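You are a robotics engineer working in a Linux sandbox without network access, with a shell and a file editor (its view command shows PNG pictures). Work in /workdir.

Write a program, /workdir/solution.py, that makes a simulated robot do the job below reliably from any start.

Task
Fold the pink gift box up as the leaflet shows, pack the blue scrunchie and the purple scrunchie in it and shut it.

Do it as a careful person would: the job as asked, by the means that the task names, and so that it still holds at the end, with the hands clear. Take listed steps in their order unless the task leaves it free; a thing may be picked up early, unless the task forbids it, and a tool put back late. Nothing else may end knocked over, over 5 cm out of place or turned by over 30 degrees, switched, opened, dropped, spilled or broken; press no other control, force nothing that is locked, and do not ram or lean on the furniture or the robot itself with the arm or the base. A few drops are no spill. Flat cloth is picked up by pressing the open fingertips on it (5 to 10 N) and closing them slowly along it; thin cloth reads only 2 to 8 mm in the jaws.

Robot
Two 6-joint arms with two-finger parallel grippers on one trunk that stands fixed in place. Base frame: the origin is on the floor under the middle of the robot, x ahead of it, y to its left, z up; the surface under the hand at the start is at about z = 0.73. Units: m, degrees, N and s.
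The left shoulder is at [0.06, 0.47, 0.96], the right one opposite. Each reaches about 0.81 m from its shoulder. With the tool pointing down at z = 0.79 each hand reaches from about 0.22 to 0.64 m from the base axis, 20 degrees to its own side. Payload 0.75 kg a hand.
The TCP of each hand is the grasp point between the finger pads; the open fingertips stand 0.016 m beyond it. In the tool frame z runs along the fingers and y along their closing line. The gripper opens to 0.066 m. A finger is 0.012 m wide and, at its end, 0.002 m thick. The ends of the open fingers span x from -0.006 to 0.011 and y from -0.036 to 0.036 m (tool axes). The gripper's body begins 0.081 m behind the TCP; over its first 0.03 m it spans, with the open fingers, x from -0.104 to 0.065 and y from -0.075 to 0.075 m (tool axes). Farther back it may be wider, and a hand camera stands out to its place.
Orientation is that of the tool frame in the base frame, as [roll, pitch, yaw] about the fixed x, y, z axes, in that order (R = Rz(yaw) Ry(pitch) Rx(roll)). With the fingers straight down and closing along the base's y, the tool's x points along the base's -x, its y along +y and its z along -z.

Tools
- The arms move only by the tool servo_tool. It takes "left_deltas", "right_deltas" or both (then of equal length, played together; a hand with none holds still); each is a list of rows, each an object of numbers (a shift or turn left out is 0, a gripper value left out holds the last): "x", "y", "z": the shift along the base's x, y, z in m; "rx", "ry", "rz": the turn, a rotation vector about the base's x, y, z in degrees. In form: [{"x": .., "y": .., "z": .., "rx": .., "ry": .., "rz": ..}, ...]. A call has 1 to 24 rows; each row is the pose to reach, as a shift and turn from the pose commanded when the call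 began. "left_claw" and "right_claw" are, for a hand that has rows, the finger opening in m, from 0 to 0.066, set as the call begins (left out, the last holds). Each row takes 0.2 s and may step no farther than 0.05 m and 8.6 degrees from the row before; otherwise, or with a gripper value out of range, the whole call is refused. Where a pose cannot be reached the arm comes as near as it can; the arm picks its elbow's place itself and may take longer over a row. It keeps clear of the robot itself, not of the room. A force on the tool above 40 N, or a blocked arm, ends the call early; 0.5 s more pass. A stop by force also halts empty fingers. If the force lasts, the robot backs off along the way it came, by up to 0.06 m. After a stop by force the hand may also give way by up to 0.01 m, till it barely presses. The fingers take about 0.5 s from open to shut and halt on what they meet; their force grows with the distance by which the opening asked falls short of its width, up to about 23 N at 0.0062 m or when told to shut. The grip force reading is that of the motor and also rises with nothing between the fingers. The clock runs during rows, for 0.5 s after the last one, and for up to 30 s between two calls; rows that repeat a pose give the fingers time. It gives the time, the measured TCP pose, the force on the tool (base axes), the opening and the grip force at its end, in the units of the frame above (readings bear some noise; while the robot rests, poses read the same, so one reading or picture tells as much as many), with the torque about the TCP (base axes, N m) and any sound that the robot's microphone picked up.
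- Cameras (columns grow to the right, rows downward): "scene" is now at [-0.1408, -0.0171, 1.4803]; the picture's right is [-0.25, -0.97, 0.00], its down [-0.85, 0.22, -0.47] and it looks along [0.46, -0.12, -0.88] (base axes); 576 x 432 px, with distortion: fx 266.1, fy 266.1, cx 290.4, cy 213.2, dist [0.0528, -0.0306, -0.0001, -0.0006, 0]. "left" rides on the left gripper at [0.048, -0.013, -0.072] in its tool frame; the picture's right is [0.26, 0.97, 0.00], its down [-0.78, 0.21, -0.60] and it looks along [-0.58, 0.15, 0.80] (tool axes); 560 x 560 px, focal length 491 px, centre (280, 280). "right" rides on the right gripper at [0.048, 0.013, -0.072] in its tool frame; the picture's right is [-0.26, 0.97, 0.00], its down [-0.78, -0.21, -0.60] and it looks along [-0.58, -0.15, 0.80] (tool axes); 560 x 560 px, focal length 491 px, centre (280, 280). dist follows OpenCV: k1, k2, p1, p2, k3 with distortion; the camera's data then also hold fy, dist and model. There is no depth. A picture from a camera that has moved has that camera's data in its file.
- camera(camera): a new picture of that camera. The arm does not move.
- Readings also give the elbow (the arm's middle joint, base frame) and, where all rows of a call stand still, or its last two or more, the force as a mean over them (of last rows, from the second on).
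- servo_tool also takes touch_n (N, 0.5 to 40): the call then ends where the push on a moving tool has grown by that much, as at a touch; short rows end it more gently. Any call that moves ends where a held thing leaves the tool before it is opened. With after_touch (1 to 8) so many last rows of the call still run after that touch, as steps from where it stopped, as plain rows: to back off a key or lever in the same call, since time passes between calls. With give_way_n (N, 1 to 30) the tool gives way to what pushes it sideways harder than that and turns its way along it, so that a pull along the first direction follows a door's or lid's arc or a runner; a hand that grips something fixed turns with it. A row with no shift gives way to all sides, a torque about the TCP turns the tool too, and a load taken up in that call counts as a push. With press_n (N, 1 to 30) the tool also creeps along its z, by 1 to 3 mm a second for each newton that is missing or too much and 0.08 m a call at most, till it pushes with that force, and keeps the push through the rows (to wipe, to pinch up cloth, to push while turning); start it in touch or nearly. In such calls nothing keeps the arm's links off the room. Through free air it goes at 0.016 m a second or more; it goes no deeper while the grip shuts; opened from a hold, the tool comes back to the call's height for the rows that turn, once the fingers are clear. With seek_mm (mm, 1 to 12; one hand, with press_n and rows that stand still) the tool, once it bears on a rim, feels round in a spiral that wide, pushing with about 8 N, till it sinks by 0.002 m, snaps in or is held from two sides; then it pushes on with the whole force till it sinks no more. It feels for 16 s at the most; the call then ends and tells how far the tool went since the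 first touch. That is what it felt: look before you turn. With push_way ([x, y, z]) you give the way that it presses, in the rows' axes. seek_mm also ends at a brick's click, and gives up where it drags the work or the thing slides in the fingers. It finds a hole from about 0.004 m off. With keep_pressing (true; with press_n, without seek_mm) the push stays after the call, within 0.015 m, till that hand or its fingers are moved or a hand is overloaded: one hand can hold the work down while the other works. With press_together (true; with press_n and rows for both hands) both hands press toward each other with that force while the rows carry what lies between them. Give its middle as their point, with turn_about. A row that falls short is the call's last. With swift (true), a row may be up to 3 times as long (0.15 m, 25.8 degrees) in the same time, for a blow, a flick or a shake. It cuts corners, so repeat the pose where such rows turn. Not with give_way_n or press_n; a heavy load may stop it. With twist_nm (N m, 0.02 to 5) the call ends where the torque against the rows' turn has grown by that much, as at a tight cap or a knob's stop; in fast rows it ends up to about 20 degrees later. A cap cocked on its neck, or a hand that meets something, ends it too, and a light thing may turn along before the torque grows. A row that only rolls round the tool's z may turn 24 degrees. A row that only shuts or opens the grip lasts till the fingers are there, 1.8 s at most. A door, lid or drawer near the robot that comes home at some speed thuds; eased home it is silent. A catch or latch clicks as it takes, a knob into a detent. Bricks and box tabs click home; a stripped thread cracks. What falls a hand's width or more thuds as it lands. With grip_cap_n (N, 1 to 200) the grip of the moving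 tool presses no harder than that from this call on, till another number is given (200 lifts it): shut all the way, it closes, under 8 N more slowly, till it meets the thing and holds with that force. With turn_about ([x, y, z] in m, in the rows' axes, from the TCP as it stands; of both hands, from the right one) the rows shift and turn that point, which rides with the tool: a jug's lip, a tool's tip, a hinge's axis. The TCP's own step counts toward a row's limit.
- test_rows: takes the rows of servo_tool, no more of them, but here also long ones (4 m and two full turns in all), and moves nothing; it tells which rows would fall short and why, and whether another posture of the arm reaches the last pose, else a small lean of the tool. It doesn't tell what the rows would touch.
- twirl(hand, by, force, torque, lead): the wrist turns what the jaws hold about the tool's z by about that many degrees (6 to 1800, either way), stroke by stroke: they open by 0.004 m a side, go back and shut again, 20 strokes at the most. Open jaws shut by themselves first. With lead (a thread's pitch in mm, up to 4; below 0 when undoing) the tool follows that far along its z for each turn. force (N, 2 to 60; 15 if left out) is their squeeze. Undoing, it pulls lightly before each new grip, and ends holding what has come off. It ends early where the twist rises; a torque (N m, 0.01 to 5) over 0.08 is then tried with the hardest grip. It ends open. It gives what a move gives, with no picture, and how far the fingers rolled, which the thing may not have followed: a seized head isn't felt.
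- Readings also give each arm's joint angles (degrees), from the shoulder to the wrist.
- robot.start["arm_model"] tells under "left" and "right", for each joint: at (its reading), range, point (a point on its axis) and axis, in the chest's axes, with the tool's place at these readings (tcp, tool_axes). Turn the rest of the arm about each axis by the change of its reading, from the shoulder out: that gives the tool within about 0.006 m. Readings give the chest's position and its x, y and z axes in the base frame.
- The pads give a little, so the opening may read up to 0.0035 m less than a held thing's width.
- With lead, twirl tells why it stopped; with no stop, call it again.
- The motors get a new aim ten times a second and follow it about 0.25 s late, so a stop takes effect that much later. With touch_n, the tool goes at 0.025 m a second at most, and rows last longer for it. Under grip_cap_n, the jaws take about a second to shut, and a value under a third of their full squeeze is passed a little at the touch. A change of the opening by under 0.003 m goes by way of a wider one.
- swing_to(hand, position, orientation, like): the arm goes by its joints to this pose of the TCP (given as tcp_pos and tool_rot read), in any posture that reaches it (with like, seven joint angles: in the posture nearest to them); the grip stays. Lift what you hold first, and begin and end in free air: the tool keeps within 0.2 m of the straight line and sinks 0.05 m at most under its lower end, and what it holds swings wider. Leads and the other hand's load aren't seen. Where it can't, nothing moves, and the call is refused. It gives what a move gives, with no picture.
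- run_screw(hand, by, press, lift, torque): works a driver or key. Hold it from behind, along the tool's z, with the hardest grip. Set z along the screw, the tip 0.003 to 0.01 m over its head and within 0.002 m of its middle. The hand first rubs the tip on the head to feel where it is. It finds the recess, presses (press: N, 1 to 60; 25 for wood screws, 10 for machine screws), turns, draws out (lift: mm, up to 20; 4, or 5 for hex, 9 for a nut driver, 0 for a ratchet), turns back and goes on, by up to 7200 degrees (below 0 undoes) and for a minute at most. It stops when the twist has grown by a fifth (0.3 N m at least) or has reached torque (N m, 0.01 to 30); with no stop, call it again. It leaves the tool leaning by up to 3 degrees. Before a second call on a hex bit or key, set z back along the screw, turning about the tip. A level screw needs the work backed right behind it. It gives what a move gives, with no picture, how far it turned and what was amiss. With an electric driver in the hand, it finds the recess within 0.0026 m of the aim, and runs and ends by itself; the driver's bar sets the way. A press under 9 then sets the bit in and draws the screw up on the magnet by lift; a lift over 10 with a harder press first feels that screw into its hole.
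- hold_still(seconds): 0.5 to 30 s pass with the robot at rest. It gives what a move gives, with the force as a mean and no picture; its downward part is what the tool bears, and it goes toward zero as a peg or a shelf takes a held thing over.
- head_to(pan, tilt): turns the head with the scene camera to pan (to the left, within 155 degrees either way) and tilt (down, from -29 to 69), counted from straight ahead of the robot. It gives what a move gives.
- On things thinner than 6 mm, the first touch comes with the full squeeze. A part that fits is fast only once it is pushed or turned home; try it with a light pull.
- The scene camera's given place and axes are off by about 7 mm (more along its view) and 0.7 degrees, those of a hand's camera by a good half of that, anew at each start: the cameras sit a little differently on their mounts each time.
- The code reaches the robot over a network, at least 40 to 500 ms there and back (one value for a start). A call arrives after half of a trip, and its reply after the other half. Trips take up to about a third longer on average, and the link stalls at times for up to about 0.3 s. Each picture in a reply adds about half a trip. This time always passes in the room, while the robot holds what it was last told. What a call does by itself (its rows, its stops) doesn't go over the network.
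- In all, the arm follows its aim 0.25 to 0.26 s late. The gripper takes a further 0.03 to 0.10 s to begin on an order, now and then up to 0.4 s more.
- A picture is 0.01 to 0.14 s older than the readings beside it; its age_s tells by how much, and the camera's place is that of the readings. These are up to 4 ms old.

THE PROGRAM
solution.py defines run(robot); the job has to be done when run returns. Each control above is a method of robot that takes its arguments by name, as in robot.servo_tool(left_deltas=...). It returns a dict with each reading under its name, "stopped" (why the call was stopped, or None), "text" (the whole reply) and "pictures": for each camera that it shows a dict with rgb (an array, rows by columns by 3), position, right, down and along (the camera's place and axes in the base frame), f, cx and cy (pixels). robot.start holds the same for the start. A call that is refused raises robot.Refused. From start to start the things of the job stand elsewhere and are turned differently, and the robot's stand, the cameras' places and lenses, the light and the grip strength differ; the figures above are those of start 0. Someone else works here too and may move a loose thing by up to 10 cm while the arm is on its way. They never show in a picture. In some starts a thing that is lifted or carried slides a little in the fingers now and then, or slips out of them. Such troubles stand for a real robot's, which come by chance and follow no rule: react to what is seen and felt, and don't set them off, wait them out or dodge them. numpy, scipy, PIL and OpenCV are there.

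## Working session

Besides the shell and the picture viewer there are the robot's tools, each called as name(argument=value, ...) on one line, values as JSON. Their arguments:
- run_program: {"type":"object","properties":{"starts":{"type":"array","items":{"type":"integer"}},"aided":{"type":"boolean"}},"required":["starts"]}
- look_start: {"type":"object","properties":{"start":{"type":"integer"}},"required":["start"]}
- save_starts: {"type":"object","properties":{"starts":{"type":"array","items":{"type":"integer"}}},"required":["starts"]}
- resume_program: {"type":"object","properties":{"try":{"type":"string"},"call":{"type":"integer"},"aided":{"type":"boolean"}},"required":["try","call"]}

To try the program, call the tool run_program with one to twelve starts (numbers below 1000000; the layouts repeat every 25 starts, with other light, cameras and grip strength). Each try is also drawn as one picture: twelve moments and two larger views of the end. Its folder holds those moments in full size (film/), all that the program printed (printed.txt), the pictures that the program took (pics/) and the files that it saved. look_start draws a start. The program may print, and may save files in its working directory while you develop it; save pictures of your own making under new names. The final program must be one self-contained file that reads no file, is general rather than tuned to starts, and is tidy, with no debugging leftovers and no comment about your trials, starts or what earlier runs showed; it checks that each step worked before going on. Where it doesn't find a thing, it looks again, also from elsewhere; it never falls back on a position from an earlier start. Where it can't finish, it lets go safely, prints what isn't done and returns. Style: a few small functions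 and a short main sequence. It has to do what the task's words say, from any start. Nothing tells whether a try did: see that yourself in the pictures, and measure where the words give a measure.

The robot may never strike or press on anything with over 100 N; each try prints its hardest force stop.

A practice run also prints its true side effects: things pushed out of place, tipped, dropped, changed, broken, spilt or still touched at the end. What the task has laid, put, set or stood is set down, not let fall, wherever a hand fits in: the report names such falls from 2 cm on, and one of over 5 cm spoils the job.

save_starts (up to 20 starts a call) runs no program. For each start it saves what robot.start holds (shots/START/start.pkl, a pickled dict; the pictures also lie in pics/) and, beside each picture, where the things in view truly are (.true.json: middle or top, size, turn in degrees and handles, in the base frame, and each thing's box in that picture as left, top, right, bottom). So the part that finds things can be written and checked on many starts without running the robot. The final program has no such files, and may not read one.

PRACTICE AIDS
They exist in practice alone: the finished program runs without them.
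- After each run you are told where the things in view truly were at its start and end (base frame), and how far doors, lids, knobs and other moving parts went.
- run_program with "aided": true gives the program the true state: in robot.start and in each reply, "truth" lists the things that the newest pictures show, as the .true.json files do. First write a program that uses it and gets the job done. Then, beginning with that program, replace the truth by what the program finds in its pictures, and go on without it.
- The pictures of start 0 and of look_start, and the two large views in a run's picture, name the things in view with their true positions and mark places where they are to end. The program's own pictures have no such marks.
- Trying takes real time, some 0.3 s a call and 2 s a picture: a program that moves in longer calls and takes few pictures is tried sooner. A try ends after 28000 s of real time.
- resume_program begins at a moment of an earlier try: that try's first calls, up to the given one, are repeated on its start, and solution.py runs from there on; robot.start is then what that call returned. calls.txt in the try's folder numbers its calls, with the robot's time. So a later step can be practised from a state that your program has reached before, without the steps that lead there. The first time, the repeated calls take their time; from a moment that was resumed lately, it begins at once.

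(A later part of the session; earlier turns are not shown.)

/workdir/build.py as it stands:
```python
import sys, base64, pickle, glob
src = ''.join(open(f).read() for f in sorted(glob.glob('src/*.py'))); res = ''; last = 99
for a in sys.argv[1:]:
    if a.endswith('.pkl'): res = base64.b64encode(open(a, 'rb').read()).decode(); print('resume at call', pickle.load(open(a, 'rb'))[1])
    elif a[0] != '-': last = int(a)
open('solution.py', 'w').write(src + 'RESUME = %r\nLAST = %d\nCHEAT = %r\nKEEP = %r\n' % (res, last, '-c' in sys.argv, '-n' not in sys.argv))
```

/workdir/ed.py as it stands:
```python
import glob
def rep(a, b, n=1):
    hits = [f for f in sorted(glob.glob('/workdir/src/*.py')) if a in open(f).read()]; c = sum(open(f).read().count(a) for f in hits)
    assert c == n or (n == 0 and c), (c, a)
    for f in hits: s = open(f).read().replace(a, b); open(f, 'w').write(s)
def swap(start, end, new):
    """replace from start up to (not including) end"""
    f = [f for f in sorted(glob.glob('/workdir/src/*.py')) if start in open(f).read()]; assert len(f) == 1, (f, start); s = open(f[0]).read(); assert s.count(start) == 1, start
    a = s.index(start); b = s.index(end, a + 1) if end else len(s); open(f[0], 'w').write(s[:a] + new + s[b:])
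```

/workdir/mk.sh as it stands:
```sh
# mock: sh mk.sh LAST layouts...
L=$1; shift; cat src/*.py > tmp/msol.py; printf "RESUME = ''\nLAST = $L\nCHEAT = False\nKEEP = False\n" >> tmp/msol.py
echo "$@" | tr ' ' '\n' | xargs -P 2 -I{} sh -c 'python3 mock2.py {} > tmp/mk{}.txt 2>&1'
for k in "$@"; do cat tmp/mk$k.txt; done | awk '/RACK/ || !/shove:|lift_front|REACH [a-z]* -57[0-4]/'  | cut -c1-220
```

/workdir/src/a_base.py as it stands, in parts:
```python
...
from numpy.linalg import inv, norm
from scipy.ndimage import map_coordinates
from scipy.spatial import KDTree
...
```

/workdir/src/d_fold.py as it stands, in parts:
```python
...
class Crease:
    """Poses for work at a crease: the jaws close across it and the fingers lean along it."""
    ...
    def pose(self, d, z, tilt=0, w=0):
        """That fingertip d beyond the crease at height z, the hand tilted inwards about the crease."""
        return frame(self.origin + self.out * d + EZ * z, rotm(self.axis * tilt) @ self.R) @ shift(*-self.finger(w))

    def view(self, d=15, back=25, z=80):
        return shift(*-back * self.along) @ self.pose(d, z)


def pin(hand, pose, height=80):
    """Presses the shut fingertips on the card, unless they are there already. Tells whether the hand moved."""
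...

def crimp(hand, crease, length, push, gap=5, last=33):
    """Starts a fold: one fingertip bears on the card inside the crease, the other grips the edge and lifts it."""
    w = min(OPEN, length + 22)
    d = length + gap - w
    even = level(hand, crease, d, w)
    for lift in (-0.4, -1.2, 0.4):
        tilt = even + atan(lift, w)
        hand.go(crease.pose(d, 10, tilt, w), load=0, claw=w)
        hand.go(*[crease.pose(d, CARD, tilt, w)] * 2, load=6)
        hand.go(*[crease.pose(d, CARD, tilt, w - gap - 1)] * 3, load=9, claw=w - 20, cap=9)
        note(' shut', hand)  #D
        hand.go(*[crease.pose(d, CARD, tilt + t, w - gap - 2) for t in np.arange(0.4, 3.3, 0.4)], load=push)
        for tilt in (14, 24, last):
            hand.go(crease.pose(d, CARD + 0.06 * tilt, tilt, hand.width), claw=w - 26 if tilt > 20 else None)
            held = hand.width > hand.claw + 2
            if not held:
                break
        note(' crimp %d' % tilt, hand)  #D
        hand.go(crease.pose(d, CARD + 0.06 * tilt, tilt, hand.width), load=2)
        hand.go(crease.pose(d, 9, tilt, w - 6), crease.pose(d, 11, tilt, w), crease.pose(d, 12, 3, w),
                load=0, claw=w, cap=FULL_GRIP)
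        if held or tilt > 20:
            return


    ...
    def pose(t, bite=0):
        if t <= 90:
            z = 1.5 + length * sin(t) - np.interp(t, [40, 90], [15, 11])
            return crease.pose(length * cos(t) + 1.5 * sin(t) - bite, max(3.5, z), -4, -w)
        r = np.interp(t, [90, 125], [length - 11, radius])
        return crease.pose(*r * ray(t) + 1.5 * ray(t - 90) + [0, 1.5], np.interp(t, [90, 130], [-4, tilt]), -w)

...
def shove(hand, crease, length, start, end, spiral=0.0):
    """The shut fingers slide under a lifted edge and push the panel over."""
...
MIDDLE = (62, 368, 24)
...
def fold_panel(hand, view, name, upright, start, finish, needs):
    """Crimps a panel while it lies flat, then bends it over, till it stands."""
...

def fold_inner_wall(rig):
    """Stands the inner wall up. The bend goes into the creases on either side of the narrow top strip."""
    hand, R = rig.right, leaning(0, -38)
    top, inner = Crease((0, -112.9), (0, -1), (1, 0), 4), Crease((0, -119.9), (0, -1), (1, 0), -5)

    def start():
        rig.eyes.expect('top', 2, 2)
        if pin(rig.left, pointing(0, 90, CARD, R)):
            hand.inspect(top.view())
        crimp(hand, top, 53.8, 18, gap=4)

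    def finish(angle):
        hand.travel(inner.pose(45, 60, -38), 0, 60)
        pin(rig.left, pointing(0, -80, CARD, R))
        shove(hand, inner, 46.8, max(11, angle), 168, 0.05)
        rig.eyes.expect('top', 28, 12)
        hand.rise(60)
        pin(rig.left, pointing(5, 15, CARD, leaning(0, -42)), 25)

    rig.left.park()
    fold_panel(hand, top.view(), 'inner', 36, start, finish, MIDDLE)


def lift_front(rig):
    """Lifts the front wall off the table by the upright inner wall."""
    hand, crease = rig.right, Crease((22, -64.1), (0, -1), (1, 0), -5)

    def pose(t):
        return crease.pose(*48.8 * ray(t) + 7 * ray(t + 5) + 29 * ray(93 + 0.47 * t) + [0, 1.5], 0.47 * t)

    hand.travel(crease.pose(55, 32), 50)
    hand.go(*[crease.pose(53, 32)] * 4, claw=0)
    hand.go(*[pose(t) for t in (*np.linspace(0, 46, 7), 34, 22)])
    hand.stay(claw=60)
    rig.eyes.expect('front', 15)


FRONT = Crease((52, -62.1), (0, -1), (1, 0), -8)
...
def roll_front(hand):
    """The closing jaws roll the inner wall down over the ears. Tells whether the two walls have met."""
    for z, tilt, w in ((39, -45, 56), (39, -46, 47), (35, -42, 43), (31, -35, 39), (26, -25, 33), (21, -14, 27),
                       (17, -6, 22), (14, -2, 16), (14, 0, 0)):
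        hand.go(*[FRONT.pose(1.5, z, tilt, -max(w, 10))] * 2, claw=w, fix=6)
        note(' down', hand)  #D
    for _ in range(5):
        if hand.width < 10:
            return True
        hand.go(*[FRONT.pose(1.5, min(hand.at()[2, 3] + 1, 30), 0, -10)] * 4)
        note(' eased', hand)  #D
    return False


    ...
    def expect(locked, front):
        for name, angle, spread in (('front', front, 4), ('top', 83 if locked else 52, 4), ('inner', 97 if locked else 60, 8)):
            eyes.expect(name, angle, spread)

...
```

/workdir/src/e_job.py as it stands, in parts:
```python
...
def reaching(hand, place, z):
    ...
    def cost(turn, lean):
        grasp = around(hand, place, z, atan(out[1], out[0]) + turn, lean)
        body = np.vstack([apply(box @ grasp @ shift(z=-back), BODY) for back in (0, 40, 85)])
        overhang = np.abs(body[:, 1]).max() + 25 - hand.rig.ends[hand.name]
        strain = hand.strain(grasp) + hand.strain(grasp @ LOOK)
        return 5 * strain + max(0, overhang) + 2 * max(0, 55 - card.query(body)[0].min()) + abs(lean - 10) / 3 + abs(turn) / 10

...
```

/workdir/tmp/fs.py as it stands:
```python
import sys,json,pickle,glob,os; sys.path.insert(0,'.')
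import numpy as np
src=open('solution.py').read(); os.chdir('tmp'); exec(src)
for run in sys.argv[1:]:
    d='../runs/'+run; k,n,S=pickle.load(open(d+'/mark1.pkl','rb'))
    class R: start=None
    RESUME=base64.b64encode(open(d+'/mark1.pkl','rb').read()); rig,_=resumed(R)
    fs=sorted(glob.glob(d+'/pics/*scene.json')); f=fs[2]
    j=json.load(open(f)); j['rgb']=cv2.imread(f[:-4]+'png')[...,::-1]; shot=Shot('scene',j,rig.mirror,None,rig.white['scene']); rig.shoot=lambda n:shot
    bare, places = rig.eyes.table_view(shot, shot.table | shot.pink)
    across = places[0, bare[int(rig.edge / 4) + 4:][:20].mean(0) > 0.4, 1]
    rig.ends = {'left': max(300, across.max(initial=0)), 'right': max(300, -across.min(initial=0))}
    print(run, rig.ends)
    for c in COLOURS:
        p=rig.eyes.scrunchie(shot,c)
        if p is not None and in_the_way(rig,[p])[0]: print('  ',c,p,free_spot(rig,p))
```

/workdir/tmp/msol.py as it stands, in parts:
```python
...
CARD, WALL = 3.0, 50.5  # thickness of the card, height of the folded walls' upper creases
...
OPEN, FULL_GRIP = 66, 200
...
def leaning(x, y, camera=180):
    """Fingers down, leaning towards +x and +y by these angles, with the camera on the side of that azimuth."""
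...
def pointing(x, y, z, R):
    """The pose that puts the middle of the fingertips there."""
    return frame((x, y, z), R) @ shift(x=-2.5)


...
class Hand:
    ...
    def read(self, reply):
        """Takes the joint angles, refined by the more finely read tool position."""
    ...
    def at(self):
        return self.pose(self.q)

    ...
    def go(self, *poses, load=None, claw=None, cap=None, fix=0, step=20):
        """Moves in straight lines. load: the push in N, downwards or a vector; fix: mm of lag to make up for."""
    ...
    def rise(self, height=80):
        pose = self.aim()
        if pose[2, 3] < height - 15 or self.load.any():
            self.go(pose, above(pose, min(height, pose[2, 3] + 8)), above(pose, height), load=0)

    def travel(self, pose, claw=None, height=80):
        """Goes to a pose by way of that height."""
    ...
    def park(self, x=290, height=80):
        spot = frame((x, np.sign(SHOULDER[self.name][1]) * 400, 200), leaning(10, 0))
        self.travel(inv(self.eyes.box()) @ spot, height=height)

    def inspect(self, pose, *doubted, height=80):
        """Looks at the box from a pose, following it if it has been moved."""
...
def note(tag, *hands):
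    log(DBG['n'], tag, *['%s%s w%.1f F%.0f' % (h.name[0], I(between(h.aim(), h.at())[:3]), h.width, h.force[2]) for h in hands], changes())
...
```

```bash
cd /workdir; cat > tmp/e1.py <<'E'
from ed import *
rep('''def crimp(hand, crease, length, push, gap=5, last=33):
    """Starts a fold: one fingertip bears on the card inside the crease, the other grips the edge and lifts it."""
    w = min(OPEN, length + 22)
''','''def crimp(hand, crease, length, push, last=33, inset=17, gap=5):
    """Starts a fold: one fingertip bears on the card inside the crease, the other grips the edge and lifts it."""
    w = min(OPEN, length + gap + inset)
''')
swap("def fold_inner_wall(", "def lift_front(", '''def fold_inner_wall(rig):
    """Stands the inner wall up. Crimping right on its crease keeps the top strip's crease from giving way instead."""
    hand, R = rig.right, leaning(0, -38)
    crease, inward = (Crease((0, -119.9), (0, -1), (1, 0), lean) for lean in (4, -3))

    def start():
        rig.eyes.expect('top', 1, 2)
        if pin(rig.left, pointing(0, 90, CARD, R)):
            hand.inspect(crease.view(8))
        crimp(hand, crease, 46.8, 21, last=38, inset=0)

    def finish(angle):
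        hand.travel(inward.pose(45, 60, -38), 0, 60)
        pin(rig.left, pointing(0, -80, CARD, R))
        shove(hand, inward, 46.8, max(11, angle), 168, 0.05)
        rig.eyes.expect('top', 15, 10)
        hand.rise(60)
        pin(rig.left, pointing(5, 15, CARD, leaning(0, -42)), 25)

    rig.left.park()
    fold_panel(hand, crease.view(8), 'inner', 40, start, finish, MIDDLE)


''')
rep("""    for _ in range(5):
        if hand.width < 10:
            return True
        hand.go(*[FRONT.pose(1.5, min(hand.at()[2, 3] + 1, 30), 0, -10)] * 4)
""","""    for rock in (0, 0, 3, -3) * 4:
        if hand.width < 10 or hand.width > 28:
            break
        hand.go(*[FRONT.pose(1.5, min(hand.at()[2, 3] + 2, 22), rock, -10)] * 6)
""")
rep("""        note(' eased', hand)  #D
    return False
""","""        note(' eased', hand)  #D
    return hand.width < 10
""")
rep("""    across = places[0, bare[int(rig.edge / 4) + 4:][:20].mean(0) > 0.4, 1]
""","""    across = places[0, binary_opening(bare[int(rig.edge / 4) + 4:][:20].mean(0) > 0.5, iterations=4), 1]
""")
rep("from scipy.ndimage import map_coordinates", "from scipy.ndimage import binary_opening, map_coordinates")
rep("max(300, across.max(initial=0))", "across.max(initial=280)"); rep("max(300, -across.min(initial=0))", "-across.min(initial=-280)")
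rep("max() + 25 - hand.rig.ends", "max() + 32 - hand.rig.ends"); rep("abs(lean - 10) / 3", "abs(lean - 20) / 4")
s=open('tmp/fs.py').read().replace("across = places[0, bare[int(rig.edge / 4) + 4:][:20].mean(0) > 0.4, 1]","across = places[0, binary_opening(bare[int(rig.edge / 4) + 4:][:20].mean(0) > 0.5, iterations=4), 1]"); open('tmp/fs.py','w').write(s)
E
PYTHONPATH=. python3 tmp/e1.py; python3 build.py; python3 tmp/fs.py 052_start44 052_start37 052_start46 052_start39 052_start26 052_start30 052_start35 052_start41; sh mk.sh 10 21 6 | grep -v tuck_flap
```

```text
052_start44 {'left': 300, 'right': np.int64(640)}
   purple [392.3 175.6] [576 176]
052_start37 {'left': np.int64(348), 'right': np.int64(488)}
   purple [367.9 211.5] [540 232]
052_start46 {'left': np.int64(636), 'right': 300}
   purple [ 333.9 -205.2] [ 584 -184]
052_start39 {'left': np.int64(444), 'right': np.int64(400)}
   blue [ 443.5 -239. ] [ 448 -284]
052_start26 {'left': np.int64(500), 'right': np.int64(388)}
   purple [ 288.1 -210.4] [ 512 -268]
052_start30 {'left': np.int64(624), 'right': np.int64(344)}
   purple [ 557.3 -263.7] [ 580 -288]
052_start35 {'left': np.int64(448), 'right': np.int64(396)}
   blue [401.4 248. ] [416 296]
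   purple [ 373.3 -263.4] [ 316 -280]
052_start41 {'left': np.int64(448), 'right': np.int64(396)}
   purple [ 316.7 -240.1] [ 320 -280]
layout 21 571 calls [' right [ 334. -208.] 0 0 5', ' right [ 334. -208.] 0 0 5', ' right [ 528 -252] -60 30 28', ' left [544. 462.] 0 20 0', ' left [544. 462.] 0 20 0', ' right [ 529.8 -253.2] -75 40 22', ' right [ 529.8
   clear_table/1 | RACK 24 block clear_away:1522>shift_aside:1520>set_down:1478>park:671>travel:645>rise:641
   fold_side/2 | REACH left -576  start:1022>crimp:869
   fold_inner_wall/4 | RACK 7 block finish:1084>shove:913>travel:659
   fold_front/5 | RACK 18 rail fold:1198>raise_front:1118
   shut_lid/10 | box left cube 5  close:1401>fold_lid_over:1340
layout 6 553 calls [' left [428. 401.] 0 10 2', ' left [428. 401.] 0 10 2', ' right [ 545. -280.] -60 20 7', ' right [ 545. -280.] -60 20 7']
   pack/9 | RACK 24 block put_in:1542>pick:1462
   shut_lid/10 | box left cube 5  close:1401>fold_lid_over:1340
```

```bash
cd /workdir; ls; wc -l src/*.py solution.py; ls runs | tail -20
```

```text
an1.py
an2.py
an3.py
an4.py
an5.py
b.sh
ba.py
ba2.py
body.py
build.py
dev.py
e.py
e_027.py
e_030.py
e_main.py
ed.py
flat.py
kin.py
l.sh
lib0.py
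mk.sh
mock.py
mock2.py
mont.py
mot.py
o.sh
ops.py
opt.py
opt2.py
pics
rect0.py
runs
s.sh
shots
solution.py
src
start0
t1.py
tips.py
tmp
v.sh
   139 src/a_base.py
   368 src/b_eyes.py
   299 src/c_rig.py
   601 src/d_fold.py
   229 src/e_job.py
    63 src/z_dbg.py
  1703 solution.py
  3402 total
048_start0
049_start0
050_start0
051_start1
051_start14
051_start16
051_start19
051_start4
051_start5
052_start26
052_start30
052_start35
052_start37
052_start39
052_start41
052_start44
052_start46
053_start30
054_start30
055_start26
```

```bash
cd /workdir; cat src/a_base.py src/b_eyes.py
```

```text
"""Fold the gift box, pack both scrunchies in it and shut it.

Lengths are in mm, angles in degrees, and heights count from the table. Most poses are given in the box's frame:
x across the blank (away from the robot), y towards the lid, z up. If the lid lies to the robot's right, the whole
world is mirrored, so that "left" is always the hand at the lid and "right" the hand at the front wall.
"""
import re
from collections import namedtuple
from contextlib import suppress

import cv2
import numpy as np
from numpy.linalg import inv, norm
from scipy.ndimage import binary_opening, map_coordinates
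from scipy.spatial import KDTree
from scipy.spatial.transform import Rotation


class Unfinished(Exception):
    """A step could not be done."""


class Blocked(Exception):
    """A hand ran into something or cannot get to a pose."""


# ---------------------------------------------------------------- geometry

EX, EY, EZ = np.eye(3)
TABLE = np.array([0, 0, 730.0])


def sin(a):
    return np.sin(np.radians(a))


def cos(a):
    return np.cos(np.radians(a))


def atan(y, x):
    return np.degrees(np.arctan2(y, x))


def ray(a):
    return np.array([cos(a), sin(a)])


def rotm(v):
    return cv2.Rodrigues(np.radians(np.asarray(v, float)))[0]


def rotvec(R):
    return Rotation.from_matrix(R).as_rotvec(degrees=True)


def frame(p=(0, 0, 0), R=np.eye(3)):
    T = np.eye(4)
    T[:3, :3], T[:3, 3] = R, p
    return T


def shift(x=0, y=0, z=0):
    return frame((x, y, z))


def flat(x, y, yaw):
    return frame((x, y, 0), rotm(EZ * yaw))


def apply(T, points):
    return np.asarray(points, float) @ T[:3, :3].T + T[:3, 3]


def between(A, B):
    """Shift and turn that lead from pose A to pose B."""
    return np.r_[B[:3, 3] - A[:3, 3], rotvec(B[:3, :3] @ A[:3, :3].T)]


def steps(A, B, length, turn):
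    """Number of steps from A to B, none longer than given."""
    d = between(A, B)
    return int(max(1, np.ceil(norm(d[:3]) / length), np.ceil(norm(d[3:]) / turn)))


def jacobian(f, x, columns, deltas):
    f0, J = f(x), []
    for i, d in zip(columns, deltas):
        moved = x.copy()
        moved[i] += d
        J.append((f(moved) - f0) / d)
    return np.array(J).T


# ---------------------------------------------------------------- arm model

SHOULDER = {'left': np.array([60, 470, 230.0]), 'right': np.array([60, -470, 230.0])}
OTHER = {'left': 'right', 'right': 'left'}
SIGNS = {'left': np.array([-1, 1, 1, -1, 1, -1]), 'right': np.ones(6)}
LINKS = [((0, 0, 0), EZ), ((0, 0, 0), EY), ((60, 0, 300), EY), ((0, 0, 300), EZ), ((0, 0, 0), EY), ((0, 0, 0), EZ)]
WRIST, TIP = 199.7, 19.0  # wrist to TCP, TCP to fingertips
STIFFNESS = np.radians([180, 250, 400, 65, 105, 12])  # N m a degree


def chain(name, q):
    """Frames of the six joints."""
    frames = [frame(SHOULDER[name])]
    for (offset, axis), angle in zip(LINKS, q):
        frames.append(frames[-1] @ frame(offset, rotm(axis * angle)))
    return np.array(frames[1:])


def tcp(name, q):
    return chain(name, q)[-1] @ shift(z=WRIST)


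def joints_for(name, T):
    w = apply(T, (0, 0, -WRIST)) - SHOULDER[name]
    d, upper, fore, bend = norm(w), np.hypot(60, 300), 300, atan(60, 300)
    if d > upper + fore - 5:
        raise Blocked(name)
    at_shoulder = np.degrees(np.arccos((upper ** 2 + d * d - fore ** 2) / (2 * upper * d)))
    at_elbow = np.degrees(np.arccos((upper ** 2 + fore ** 2 - d * d) / (2 * upper * fore)))
    q = [atan(w[1], w[0]), atan(norm(w[:2]), w[2]) - at_shoulder - bend, 180 - at_elbow + bend]
    M = (rotm(EZ * q[0]) @ rotm(EY * (q[1] + q[2]))).T @ T[:3, :3]
    return np.array(q + [atan(M[1, 2], M[0, 2]), atan(norm(M[:2, 2]), M[2, 2]), atan(M[2, 1], -M[2, 0])])


def torques(frames, point, force):
    return np.array([np.cross(point - T[:3, 3], force) @ T[:3, :3] @ axis for T, (_, axis) in zip(frames, LINKS)]) / 1e3


def gravity(frames):
    shoulder, elbow, wrist = frames[1:4, :3, 3]
    masses = ((0.8, shoulder + 0.65 * (elbow - shoulder), 2), (0.75, (elbow + wrist) / 2, 3),
              (0.9, apply(frames[-1], (0, 0, 0.4 * WRIST)), 5))
    return sum(torques(frames, centre, -9.81 * mass * EZ) * (np.arange(6) < n) for mass, centre, n in masses)


# ---------------------------------------------------------------- the blank

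CARD, WALL = 3.0, 50.5  # thickness of the card, height of the folded walls' upper creases
Panel = namedtuple('Panel', 'parent crease out outline')


def both_halves(*half):
    return [*half, *[(-x, y) for x, y in half[::-1]]]


def blank_panels():
    panels = {
        'base': Panel(None, (0, 0), (0, 1), both_halves((86.5, -64.1), (86.5, 64.1))),
        'front': Panel('base', (0, -64.1), (0, -1), both_halves((89, -64.1), (89, -112.9))),
        'top': Panel('front', (0, -112.9), (0, -1), both_halves((85, -112.9), (85, -119.9))),
        'inner': Panel('top', (0, -119.9), (0, -1), both_halves((83, -119.9), (80.5, -166.7))),
        'back': Panel('base', (0, 64.1), (0, 1), both_halves((87, 64.1), (87, 113.1))),
        'lid': Panel('back', (0, 113.1), (0, 1), both_halves((82, 113.1), (82, 231.1))),
        'flap': Panel('lid', (0, 231.1), (0, 1), both_halves((76, 231.1), (65.7, 270.4)))}
    far = {
        'side': Panel('base', (86.5, 0), (1, 0), [(86.5, -60.7), (135.5, -60.7), (135.5, 60.7), (86.5, 60.7)]),
        'front ear': Panel('side', (0, -60.7), (0, -1),
                           [(90, -60.7), (133.3, -60.7), (133, -101), (123.5, -120), (90, -120)]),
        'back ear': Panel('side', (0, 60.7), (0, 1), [(90, 60.7), (133.3, 60.7), (133, 97.5), (123.5, 116), (90, 116)]),
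        'wing': Panel('lid', (82, 0), (1, 0), [(82, 223.5), (122.6, 207.7), (122.4, 163), (113.2, 144.9),
                                               (102.6, 130.3), (92.6, 121.8), (82, 118.8)]),
        'tab': Panel('inner', (0, -166.7), (0, -1), [(32, -166.7), (65, -166.7), (65, -169.6), (32, -169.6)])}
    for side, flip in (('near ', np.array([-1, 1])), ('far ', np.array([1, 1]))):
        for name, p in far.items():
            parent = side + p.parent if p.parent in far else p.parent
            panels[side + name] = Panel(parent, p.crease * flip, p.out * flip, p.outline * flip)
    return panels


def outline_points():
    """Points on both faces' outlines, the edges' directions there and the panels that they belong to."""
    rows = []
    for k, panel in enumerate(PANELS.values()):
        corners = np.array(panel.outline, float)
        for a, b in zip(corners, np.roll(corners, 1, axis=0)):
            length = norm(b - a)
            for t in np.linspace(0, 1, int(length / 4) + 1, endpoint=False):
                rows += [(*(a + (b - a) * t), z, 1, *((b - a) / length), 0, 0, k, t > 0) for z in (0, CARD)]
    rows = np.array(rows)
    return rows[:, :4], rows[:, 4:8], rows[:, 8].astype(int), rows[:, 9] > 0


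PANELS = blank_panels()
POINTS, TANGENTS, OWNER, OFF_CORNER = outline_points()
FOLD = {name: i for i, name in enumerate(PANELS)}


def panel_frames(box, folds):
    frames = {None: box}
    for (name, p), angle in zip(PANELS.items(), folds):
        R, crease = rotm((p.out[1] * angle, -p.out[0] * angle, 0)), np.array([*p.crease, CARD / 2])
        frames[name] = frames[p.parent] @ frame(crease - R @ crease, R)
    return np.array([frames[name] for name in PANELS])


def placed(frames, chosen=slice(None), points=POINTS):
    return np.einsum('nij,nj->ni', frames[OWNER[chosen]], points[chosen])[:, :3]


def facing(frames, eye):
    """Which outline points belong to the faces turned towards the eye."""
    upper = np.einsum('ni,ni->n', eye - frames[:, :3, 3], frames[:, :3, 2]) > CARD / 2
    return upper[OWNER] == (POINTS[:, 2] > 0)


# ---------------------------------------------------------------- pictures

class Shot:
    """A picture with its camera's data and its pixels sorted by colour."""

    def __init__(self, name, picture, mirror, q, white):
        self.name, self.q = name, q
        self.f, self.centre = picture['f'], np.array([picture['cx'], picture['cy']])
        self.dist = picture.get('dist', np.zeros(5))
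        axes = np.array([picture[k] for k in ('right', 'down', 'along')]).T
        self.pose = frame(mirror @ (np.array(picture['position']) * 1e3 - TABLE), mirror @ axes)
        self.blur = 2 if name == 'scene' else 4
        rgb = cv2.GaussianBlur(picture['rgb'].astype(np.float32), (0, 0), self.blur / 4) + 6
        self.light = rgb.mean(-1) / np.percentile(rgb.mean(-1), 95)
        red, blue = np.log(rgb[..., 0] / rgb[..., 1]), np.log(rgb[..., 2] / rgb[..., 1])
        grey = (np.abs(red - 0.02) < 0.14) & (np.abs(blue + 0.08) < 0.14) & (self.light > 0.65)
        self.white = (np.median(red[grey]), np.median(blue[grey])) if grey.mean() > 0.05 else white
        red, blue = red - self.white[0], blue - self.white[1]
        self.red = red
        self.pink = (red > np.interp(self.light, [0.17, 0.2, 0.4], [1, 0.3, 0.16])) & (red < 0.75)
        self.pink &= (blue > 0.15 * red - 0.06) & (blue < 0.7 * red + 0.04)
        self.table = (np.abs(red) < 0.12) & (np.abs(blue) < 0.13) & (self.light > (0.52 if name == 'scene' else 0.38))
        self.colour = {'blue': (red < -0.3) & (blue > 0.12) & (self.light > 0.12),
                       'purple': (red > 0.13) & (blue > 0.3) & (blue > red) & (self.light > 0.12)}

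    def project(self, camera, points):
        """Pixels and depths of points."""
        P = (points - camera[:3, 3]) @ camera[:3, :3]
        xy = P[..., :2] / np.maximum(P[..., 2:], 5)
        r2 = np.minimum((xy ** 2).sum(-1, keepdims=True), 2.5)
        return xy * (1 + self.dist[0] * r2 + self.dist[1] * r2 * r2) * self.f + self.centre, P[..., 2]

    def drop(self, camera, pixels, height):
        """Where the rays of these pixels reach that height."""
        seen = xy = (pixels - self.centre) / self.f
        for _ in range(4):
            r2 = (xy ** 2).sum(-1, keepdims=True)
            xy = seen / (1 + self.dist[0] * r2 + self.dist[1] * r2 * r2)
        rays = np.c_[xy, np.ones(len(xy))] @ camera[:3, :3].T
        return camera[:2, 3] + rays[:, :2] * (camera[2, 3] - height) / np.maximum(-rays[:, 2:], 1e-3)

    def fingertip(self, near):
        """The upper inner corner of the dark finger near that pixel."""
        u, v = np.maximum(near.astype(int) - 70, 0)
        patch = self.light[v:v + 140, u:u + 140]
        dark = (patch < np.percentile(patch, [10, 65]).mean()).astype(np.uint8)
        _, labels, stats, _ = cv2.connectedComponentsWithStats(cv2.morphologyEx(dark, cv2.MORPH_OPEN, np.ones((3, 3))))
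        rows, columns = np.nonzero(labels == np.r_[0, stats[1:, cv2.CC_STAT_AREA]].argmax())
        k = np.argmin(rows + 0.7 * np.sign(near[0] - self.centre[0]) * columns)
        return np.array([u + columns[k], v + rows[k]])

    def edges(self, pixels, normals, reach):
        """Offsets along the normals to the next step from card to table (nan where there is none)."""
        k, half = self.blur, self.blur // 4 + 1
        s = np.arange(-reach, reach + 1)
        line = pixels[:, None] + normals[:, None] * np.arange(-reach - k, reach + k + 1)[:, None]
        red, pink, table = sample(self.red, line, 1), sample(self.pink, line), sample(self.table, line)
        fall = red[:, k - half:-k - half] - red[:, k + half:red.shape[1] - k + half]
        score = np.maximum(fall, 0) * pink[:, :-2 * k] * table[:, 2 * k:]
        best = s[(score * (1 - 0.5 * np.abs(s) / reach)).argmax(1)]
        weight = score ** 2 * (np.abs(s - best[:, None]) <= 2)
        return np.where(score.max(1) > 0.05, weight @ s / (weight.sum(1) + 1e-9), np.nan)


def sample(image, pixels, order=0):
    return map_coordinates(image, [pixels[..., 1], pixels[..., 0]], order=order)


def painted(shape, pixels, seen):
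    """The area that the panels cover."""
    mask = np.zeros(shape, np.uint8)
    for k in range(len(PANELS)):
        corners = pixels[(OWNER == k) & seen]
        if len(corners) > 2:
            cv2.fillConvexPoly(mask, cv2.convexHull((corners * 8).round().astype(np.int32)), 1, shift=3)
    return mask > 0


# ---------------------------------------------------------------- tracking

JOINTS = {'left': np.r_[0:6], 'right': np.r_[6:12]}  # lasting errors of the joints' readings
PLAY = {'left': np.r_[12:18], 'right': np.r_[18:24]}  # their part that changes with the posture
MOUNT = {'left': np.r_[24:30], 'right': np.r_[30:36], 'scene': np.r_[36:42]}
BOX, FOLDS = np.r_[42:45], np.r_[45:45 + len(PANELS)]
SPREAD = np.r_[[2] * 12, [0.15] * 12, ([3] * 3 + [0.4] * 3) * 2, 7, 7, 10, [0.7] * 3, 10, 10, 2, [0.1] * len(PANELS)]
RIGID = [FOLD[name] for name in ('base', 'near tab', 'far tab')]


class Eyes:
    """One Gaussian estimate of the box's place, its folds, and the errors of the arms and cameras."""

    def __init__(self):
        self.x, self.P = np.zeros(len(SPREAD)), np.diag(SPREAD ** 2)
        self.touched = False

    def box(self):
        return flat(*self.x[BOX])

    def fold(self, name):
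        return self.x[FOLDS[FOLD[name]]]

    def panels(self, x=None):
        x = self.x if x is None else x
        return panel_frames(flat(*x[BOX]), x[FOLDS])

    def assume(self, index, value, spread):
        self.x[index] = value
        self.P[index, :] = self.P[:, index] = 0
        self.P[index, index] = np.square(spread)

    def expect(self, name, angle, spread=4):
        self.assume(FOLDS[FOLD[name]], angle, spread)

    def doubt(self, names, spread):
        for name in names:
            self.expect(name, self.fold(name), spread)

    def stir(self):
        """The box has been touched, so it and its folds may have moved a little."""
        folds = np.where(np.abs(self.x[FOLDS]) > 5, 2, 0.3)
        folds[RIGID] = folds[self.P[FOLDS, FOLDS] > 10] = 0
        self.P[BOX, BOX] += np.square([3, 3, 1.5])
        self.P[FOLDS, FOLDS] += folds ** 2
        self.touched = False

    def errors(self, name, x=None):
        x = self.x if x is None else x
        return x[JOINTS[name]] + x[PLAY[name]]

    def camera(self, shot, x=None):
        x = self.x if x is None else x
        mount = x[MOUNT[shot.name]]
        T = shot.pose @ frame(mount[:3], rotm(mount[3:]))
        if shot.name == 'scene':
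            return T
        return tcp(shot.name, shot.q + self.errors(shot.name, x)) @ inv(tcp(shot.name, shot.q)) @ T

    def contour(self, shot, x):
        """The outline points that border on free table, with their pixels, outward normals and pixels a mm."""
        frames, camera = self.panels(x), self.camera(shot, x)
        points = placed(frames)
        pixels, depth = shot.project(camera, points)
        shown = facing(frames, camera[:3, 3])
        mask = painted(shot.pink.shape, pixels, shown & (depth > 15))
        along = shot.project(camera, points + placed(frames, points=TANGENTS))[0] - pixels
        normals = along[:, ::-1] * [1, -1] / (norm(along, axis=1, keepdims=True) + 1e-9)
        normals[sample(mask, pixels + normals * 3)] *= -1
        zoom = shot.f / np.maximum(depth, 15)
        free = [~sample(mask, pixels + normals * d) for d in (1.6, 2 + zoom[:, None], 2 + 4 * zoom[:, None])]
        inside = ((pixels > 6) & (pixels < np.array(mask.shape[::-1]) - 6)).all(1) & (depth > 30)
        inside &= sample(mask, pixels - normals * (2 + 2.5 * zoom[:, None])) & (norm(along, axis=1) > 0.25 * zoom)
        chosen = np.flatnonzero(np.all(free, 0) & inside & shown & OFF_CORNER)
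        return chosen, pixels[chosen], normals[chosen], zoom[chosen]

    def solve(self, x, H, misses, noise, scale):
        """A robust Kalman step from x, where the measurements miss by that much."""
        prior, step = inv(self.P), np.zeros(len(x))
        for _ in range(6):
            weight = 1 / (1 + ((misses - H @ step) / scale) ** 2) / noise ** 2
            information = prior + H.T @ (weight[:, None] * H)
            step = np.linalg.solve(information, prior @ (self.x - x) + H.T @ (weight * misses))
        return x + step, inv(information)

    def slopes(self, shot, x, f):
        columns = np.r_[MOUNT[shot.name], JOINTS.get(shot.name, []), BOX, FOLDS].astype(int)
        H = np.zeros((len(f(x)), len(x)))
        H[:, columns] = jacobian(f, x, columns, [0.01] * len(columns))
        if shot.name != 'scene':
            H[:, PLAY[shot.name]] = H[:, JOINTS[shot.name]]
        return H

    def align(self, shot, x, reach):
        """Draws the model's outline onto the picture's edges, searching ever closer."""
        P = self.P
        for reach in [int(reach * 0.6 ** k) + shot.blur for k in range(7)]:
            chosen, pixels, normals, zoom = self.contour(shot, x)
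            misses = shot.edges(pixels, normals, reach)
            ok = np.isfinite(misses)
            if ok.sum() < 8:
                break
            H = self.slopes(shot, x, lambda y: (
                shot.project(self.camera(shot, y), placed(self.panels(y), chosen[ok]))[0] * normals[ok]).sum(1))
            x, P = self.solve(x, H, misses[ok], 1.2 * zoom[ok] + 1.5, max(reach / 5, shot.blur / 2))
        return x, P

    def agreement(self, shot, x):
        """Numbers of outline points that the picture bears out and that it contradicts."""
        _, pixels, normals, zoom = self.contour(shot, x)
        reach = normals * (1.5 + 2.5 * zoom[:, None])
        good = sample(shot.pink, pixels - reach) & (sample(shot.table, pixels + reach) | sample(shot.table, pixels + 2 * reach))
        bad = sample(shot.table, pixels - reach) | sample(shot.pink, pixels + reach)
        return (good & ~bad).sum(), bad.sum()

    def mismatch(self, shot, x):
        frames, camera = self.panels(x), self.camera(shot, x)
        pixels, depth = shot.project(camera, placed(frames))
        mask = painted(shot.pink.shape, pixels, facing(frames, camera[:3, 3]) & (depth > 15))
        return np.where(mask, shot.table, shot.pink).sum()

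    def scan(self, shot, x, name):
        """x with that fold at the angle that fits best; among equals, the one nearest to the expected."""
        index, trials = FOLDS[FOLD[name]], []
        middle = placed(self.panels(x), OWNER == FOLD[name]).mean(0)
        zoom = shot.f / norm(self.camera(shot, x)[:3, 3] - middle)
        for angle in np.arange(-40 if 'ear' in name.split() else 0, 121, 4):
            y = x.copy()
            y[index] = angle
            trials.append((self.mismatch(shot, y) / zoom ** 2 + 1.5 * abs(angle - self.x[index]), y))
        return min(trials, key=lambda t: t[0])[1]

    def fit(self, shot, doubted):
        reach = 5 if shot.name == 'scene' else 50
        x, P = self.align(shot, self.x, reach)
        for name in doubted:
            y = self.scan(shot, x, name)
            if np.abs(y - x).max() > 8:
                y, Q = self.align(shot, np.where(y == x, self.x, y), reach)
                if self.mismatch(shot, y) < self.mismatch(shot, x):
                    x, P = y, Q
        return x, (P + P.T) / 2

    def see(self, shot, doubted=()):
        """Takes a picture into the estimate, unless the model cannot be made to fit it."""
        if self.touched:
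            self.stir()
        if shot.name != 'scene':
            self.assume(PLAY[shot.name], 0, SPREAD[PLAY[shot.name]])
        self.doubt([name for name in doubted if abs(self.fold(name)) > 5], 12)
        for _ in range(2):
            x, P = self.fit(shot, doubted)
            good, bad = self.agreement(shot, x)
            step = (x - self.x)[:FOLDS[0]]
            surprise = step @ np.linalg.solve(self.P[:FOLDS[0], :FOLDS[0]], step)
            self.last = int(good), int(bad), int(surprise)  #D
            if good >= 15 and bad < 0.4 * good and surprise < 50:
                self.x, self.P = x, P
                self.doubt([name for name in doubted if abs(self.fold(name)) > 5], 3)
                return True
            self.P[BOX, BOX] += np.square([15, 15, 5])
        return False

    def see_fingers(self, shots):
        """Learns from the wide open fingertips' inner corners how the camera sits on its hand."""
        shot = shots[-1]

        def shown(x):
            hand = tcp(shot.name, shot.q + self.errors(shot.name, x))
            return shot.project(self.camera(shot, x), apply(hand, [(7.5, 34, TIP), (7.5, -34, TIP)]))[0].ravel()

        guess = shown(self.x)
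        found = np.array([np.r_[s.fingertip(guess[:2]), s.fingertip(guess[2:])] for s in shots])
        middle = np.median(found, axis=0)
        self.last = middle - guess, found - middle  #D
        if not ((np.abs(found - middle) < 4).sum(0) > 1).all() or np.abs(middle - guess).max() > 68:
            return False
        self.x, self.P = self.solve(self.x, self.slopes(shot, self.x, shown), middle - guess, np.full(4, 2.0), 50)
        return True

    def table_view(self, shot, image, cell=4):
        """An image as it falls on the table, and the places of its cells."""
        places = np.stack(np.meshgrid(np.arange(0, 900, cell), np.arange(-640, 640, cell), indexing='ij'), -1)
        pixels = shot.project(self.camera(shot), np.dstack([places, 0 * places[..., 0]]))[0]
        return sample(image.astype(np.float32), pixels, 1), places

    def search(self, shot, yaws, cell=4, half=90):
        """Searches the whole scene picture for the box as it is now folded."""
        view, places = self.table_view(shot, 1.0 * shot.pink - 0.7 * shot.table, cell)
        view, best = np.pad(view, half), (-np.inf, None)
        eye = self.camera(shot)[:3, 3] - [*self.x[BOX][:2], 0]
        for yaw in yaws:
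            points = placed(panel_frames(flat(0, 0, yaw), self.x[FOLDS]))
            shadow = eye[:2] + (points[:, :2] - eye[:2]) * eye[2] / (eye[2] - points[:, 2:])
            mask = painted((2 * half + 1,) * 2, shadow[:, ::-1] / cell + half, points[:, 2] < 1e3).astype(np.float32)
            score = cv2.matchTemplate(view, 2 * mask - cv2.dilate(mask, np.ones((9, 9))), cv2.TM_CCORR)
            if score.max() > best[0]:
                best = score.max(), (*places[np.unravel_index(score.argmax(), score.shape)], yaw)
        before = self.x.copy(), self.P.copy()
        self.assume(BOX, best[1], SPREAD[BOX])
        if self.see(shot):
            return True
        self.x, self.P = before
        return False

    def scrunchie(self, shot, colour):
        """The middle of a whole ring of that colour and the right size, or None."""
        mask = cv2.morphologyEx(shot.colour[colour].astype(np.uint8), cv2.MORPH_CLOSE, np.ones((3, 3)))
        found = []
        for outline in cv2.findContours(mask, cv2.RETR_EXTERNAL, cv2.CHAIN_APPROX_NONE)[0]:
            pixels = outline[:, 0].astype(float)
            if len(pixels) < 16 or pixels.min() < 1 or (pixels > np.array(mask.shape[::-1]) - 2).any():
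                continue
            hull = cv2.convexHull(shot.drop(self.camera(shot), pixels, 9.5).astype(np.float32))
            middle, size, _ = cv2.fitEllipse(hull) if len(hull) > 5 else ((0, 0), (0, 0), 0)
            if 42 < min(size) and max(size) < 85 and 150 < middle[0] < 850 and abs(middle[1]) < 650:
                found.append((np.abs(np.subtract(size, 58)).sum(), middle))
        return np.array(min(found)[1]) if found else None
```

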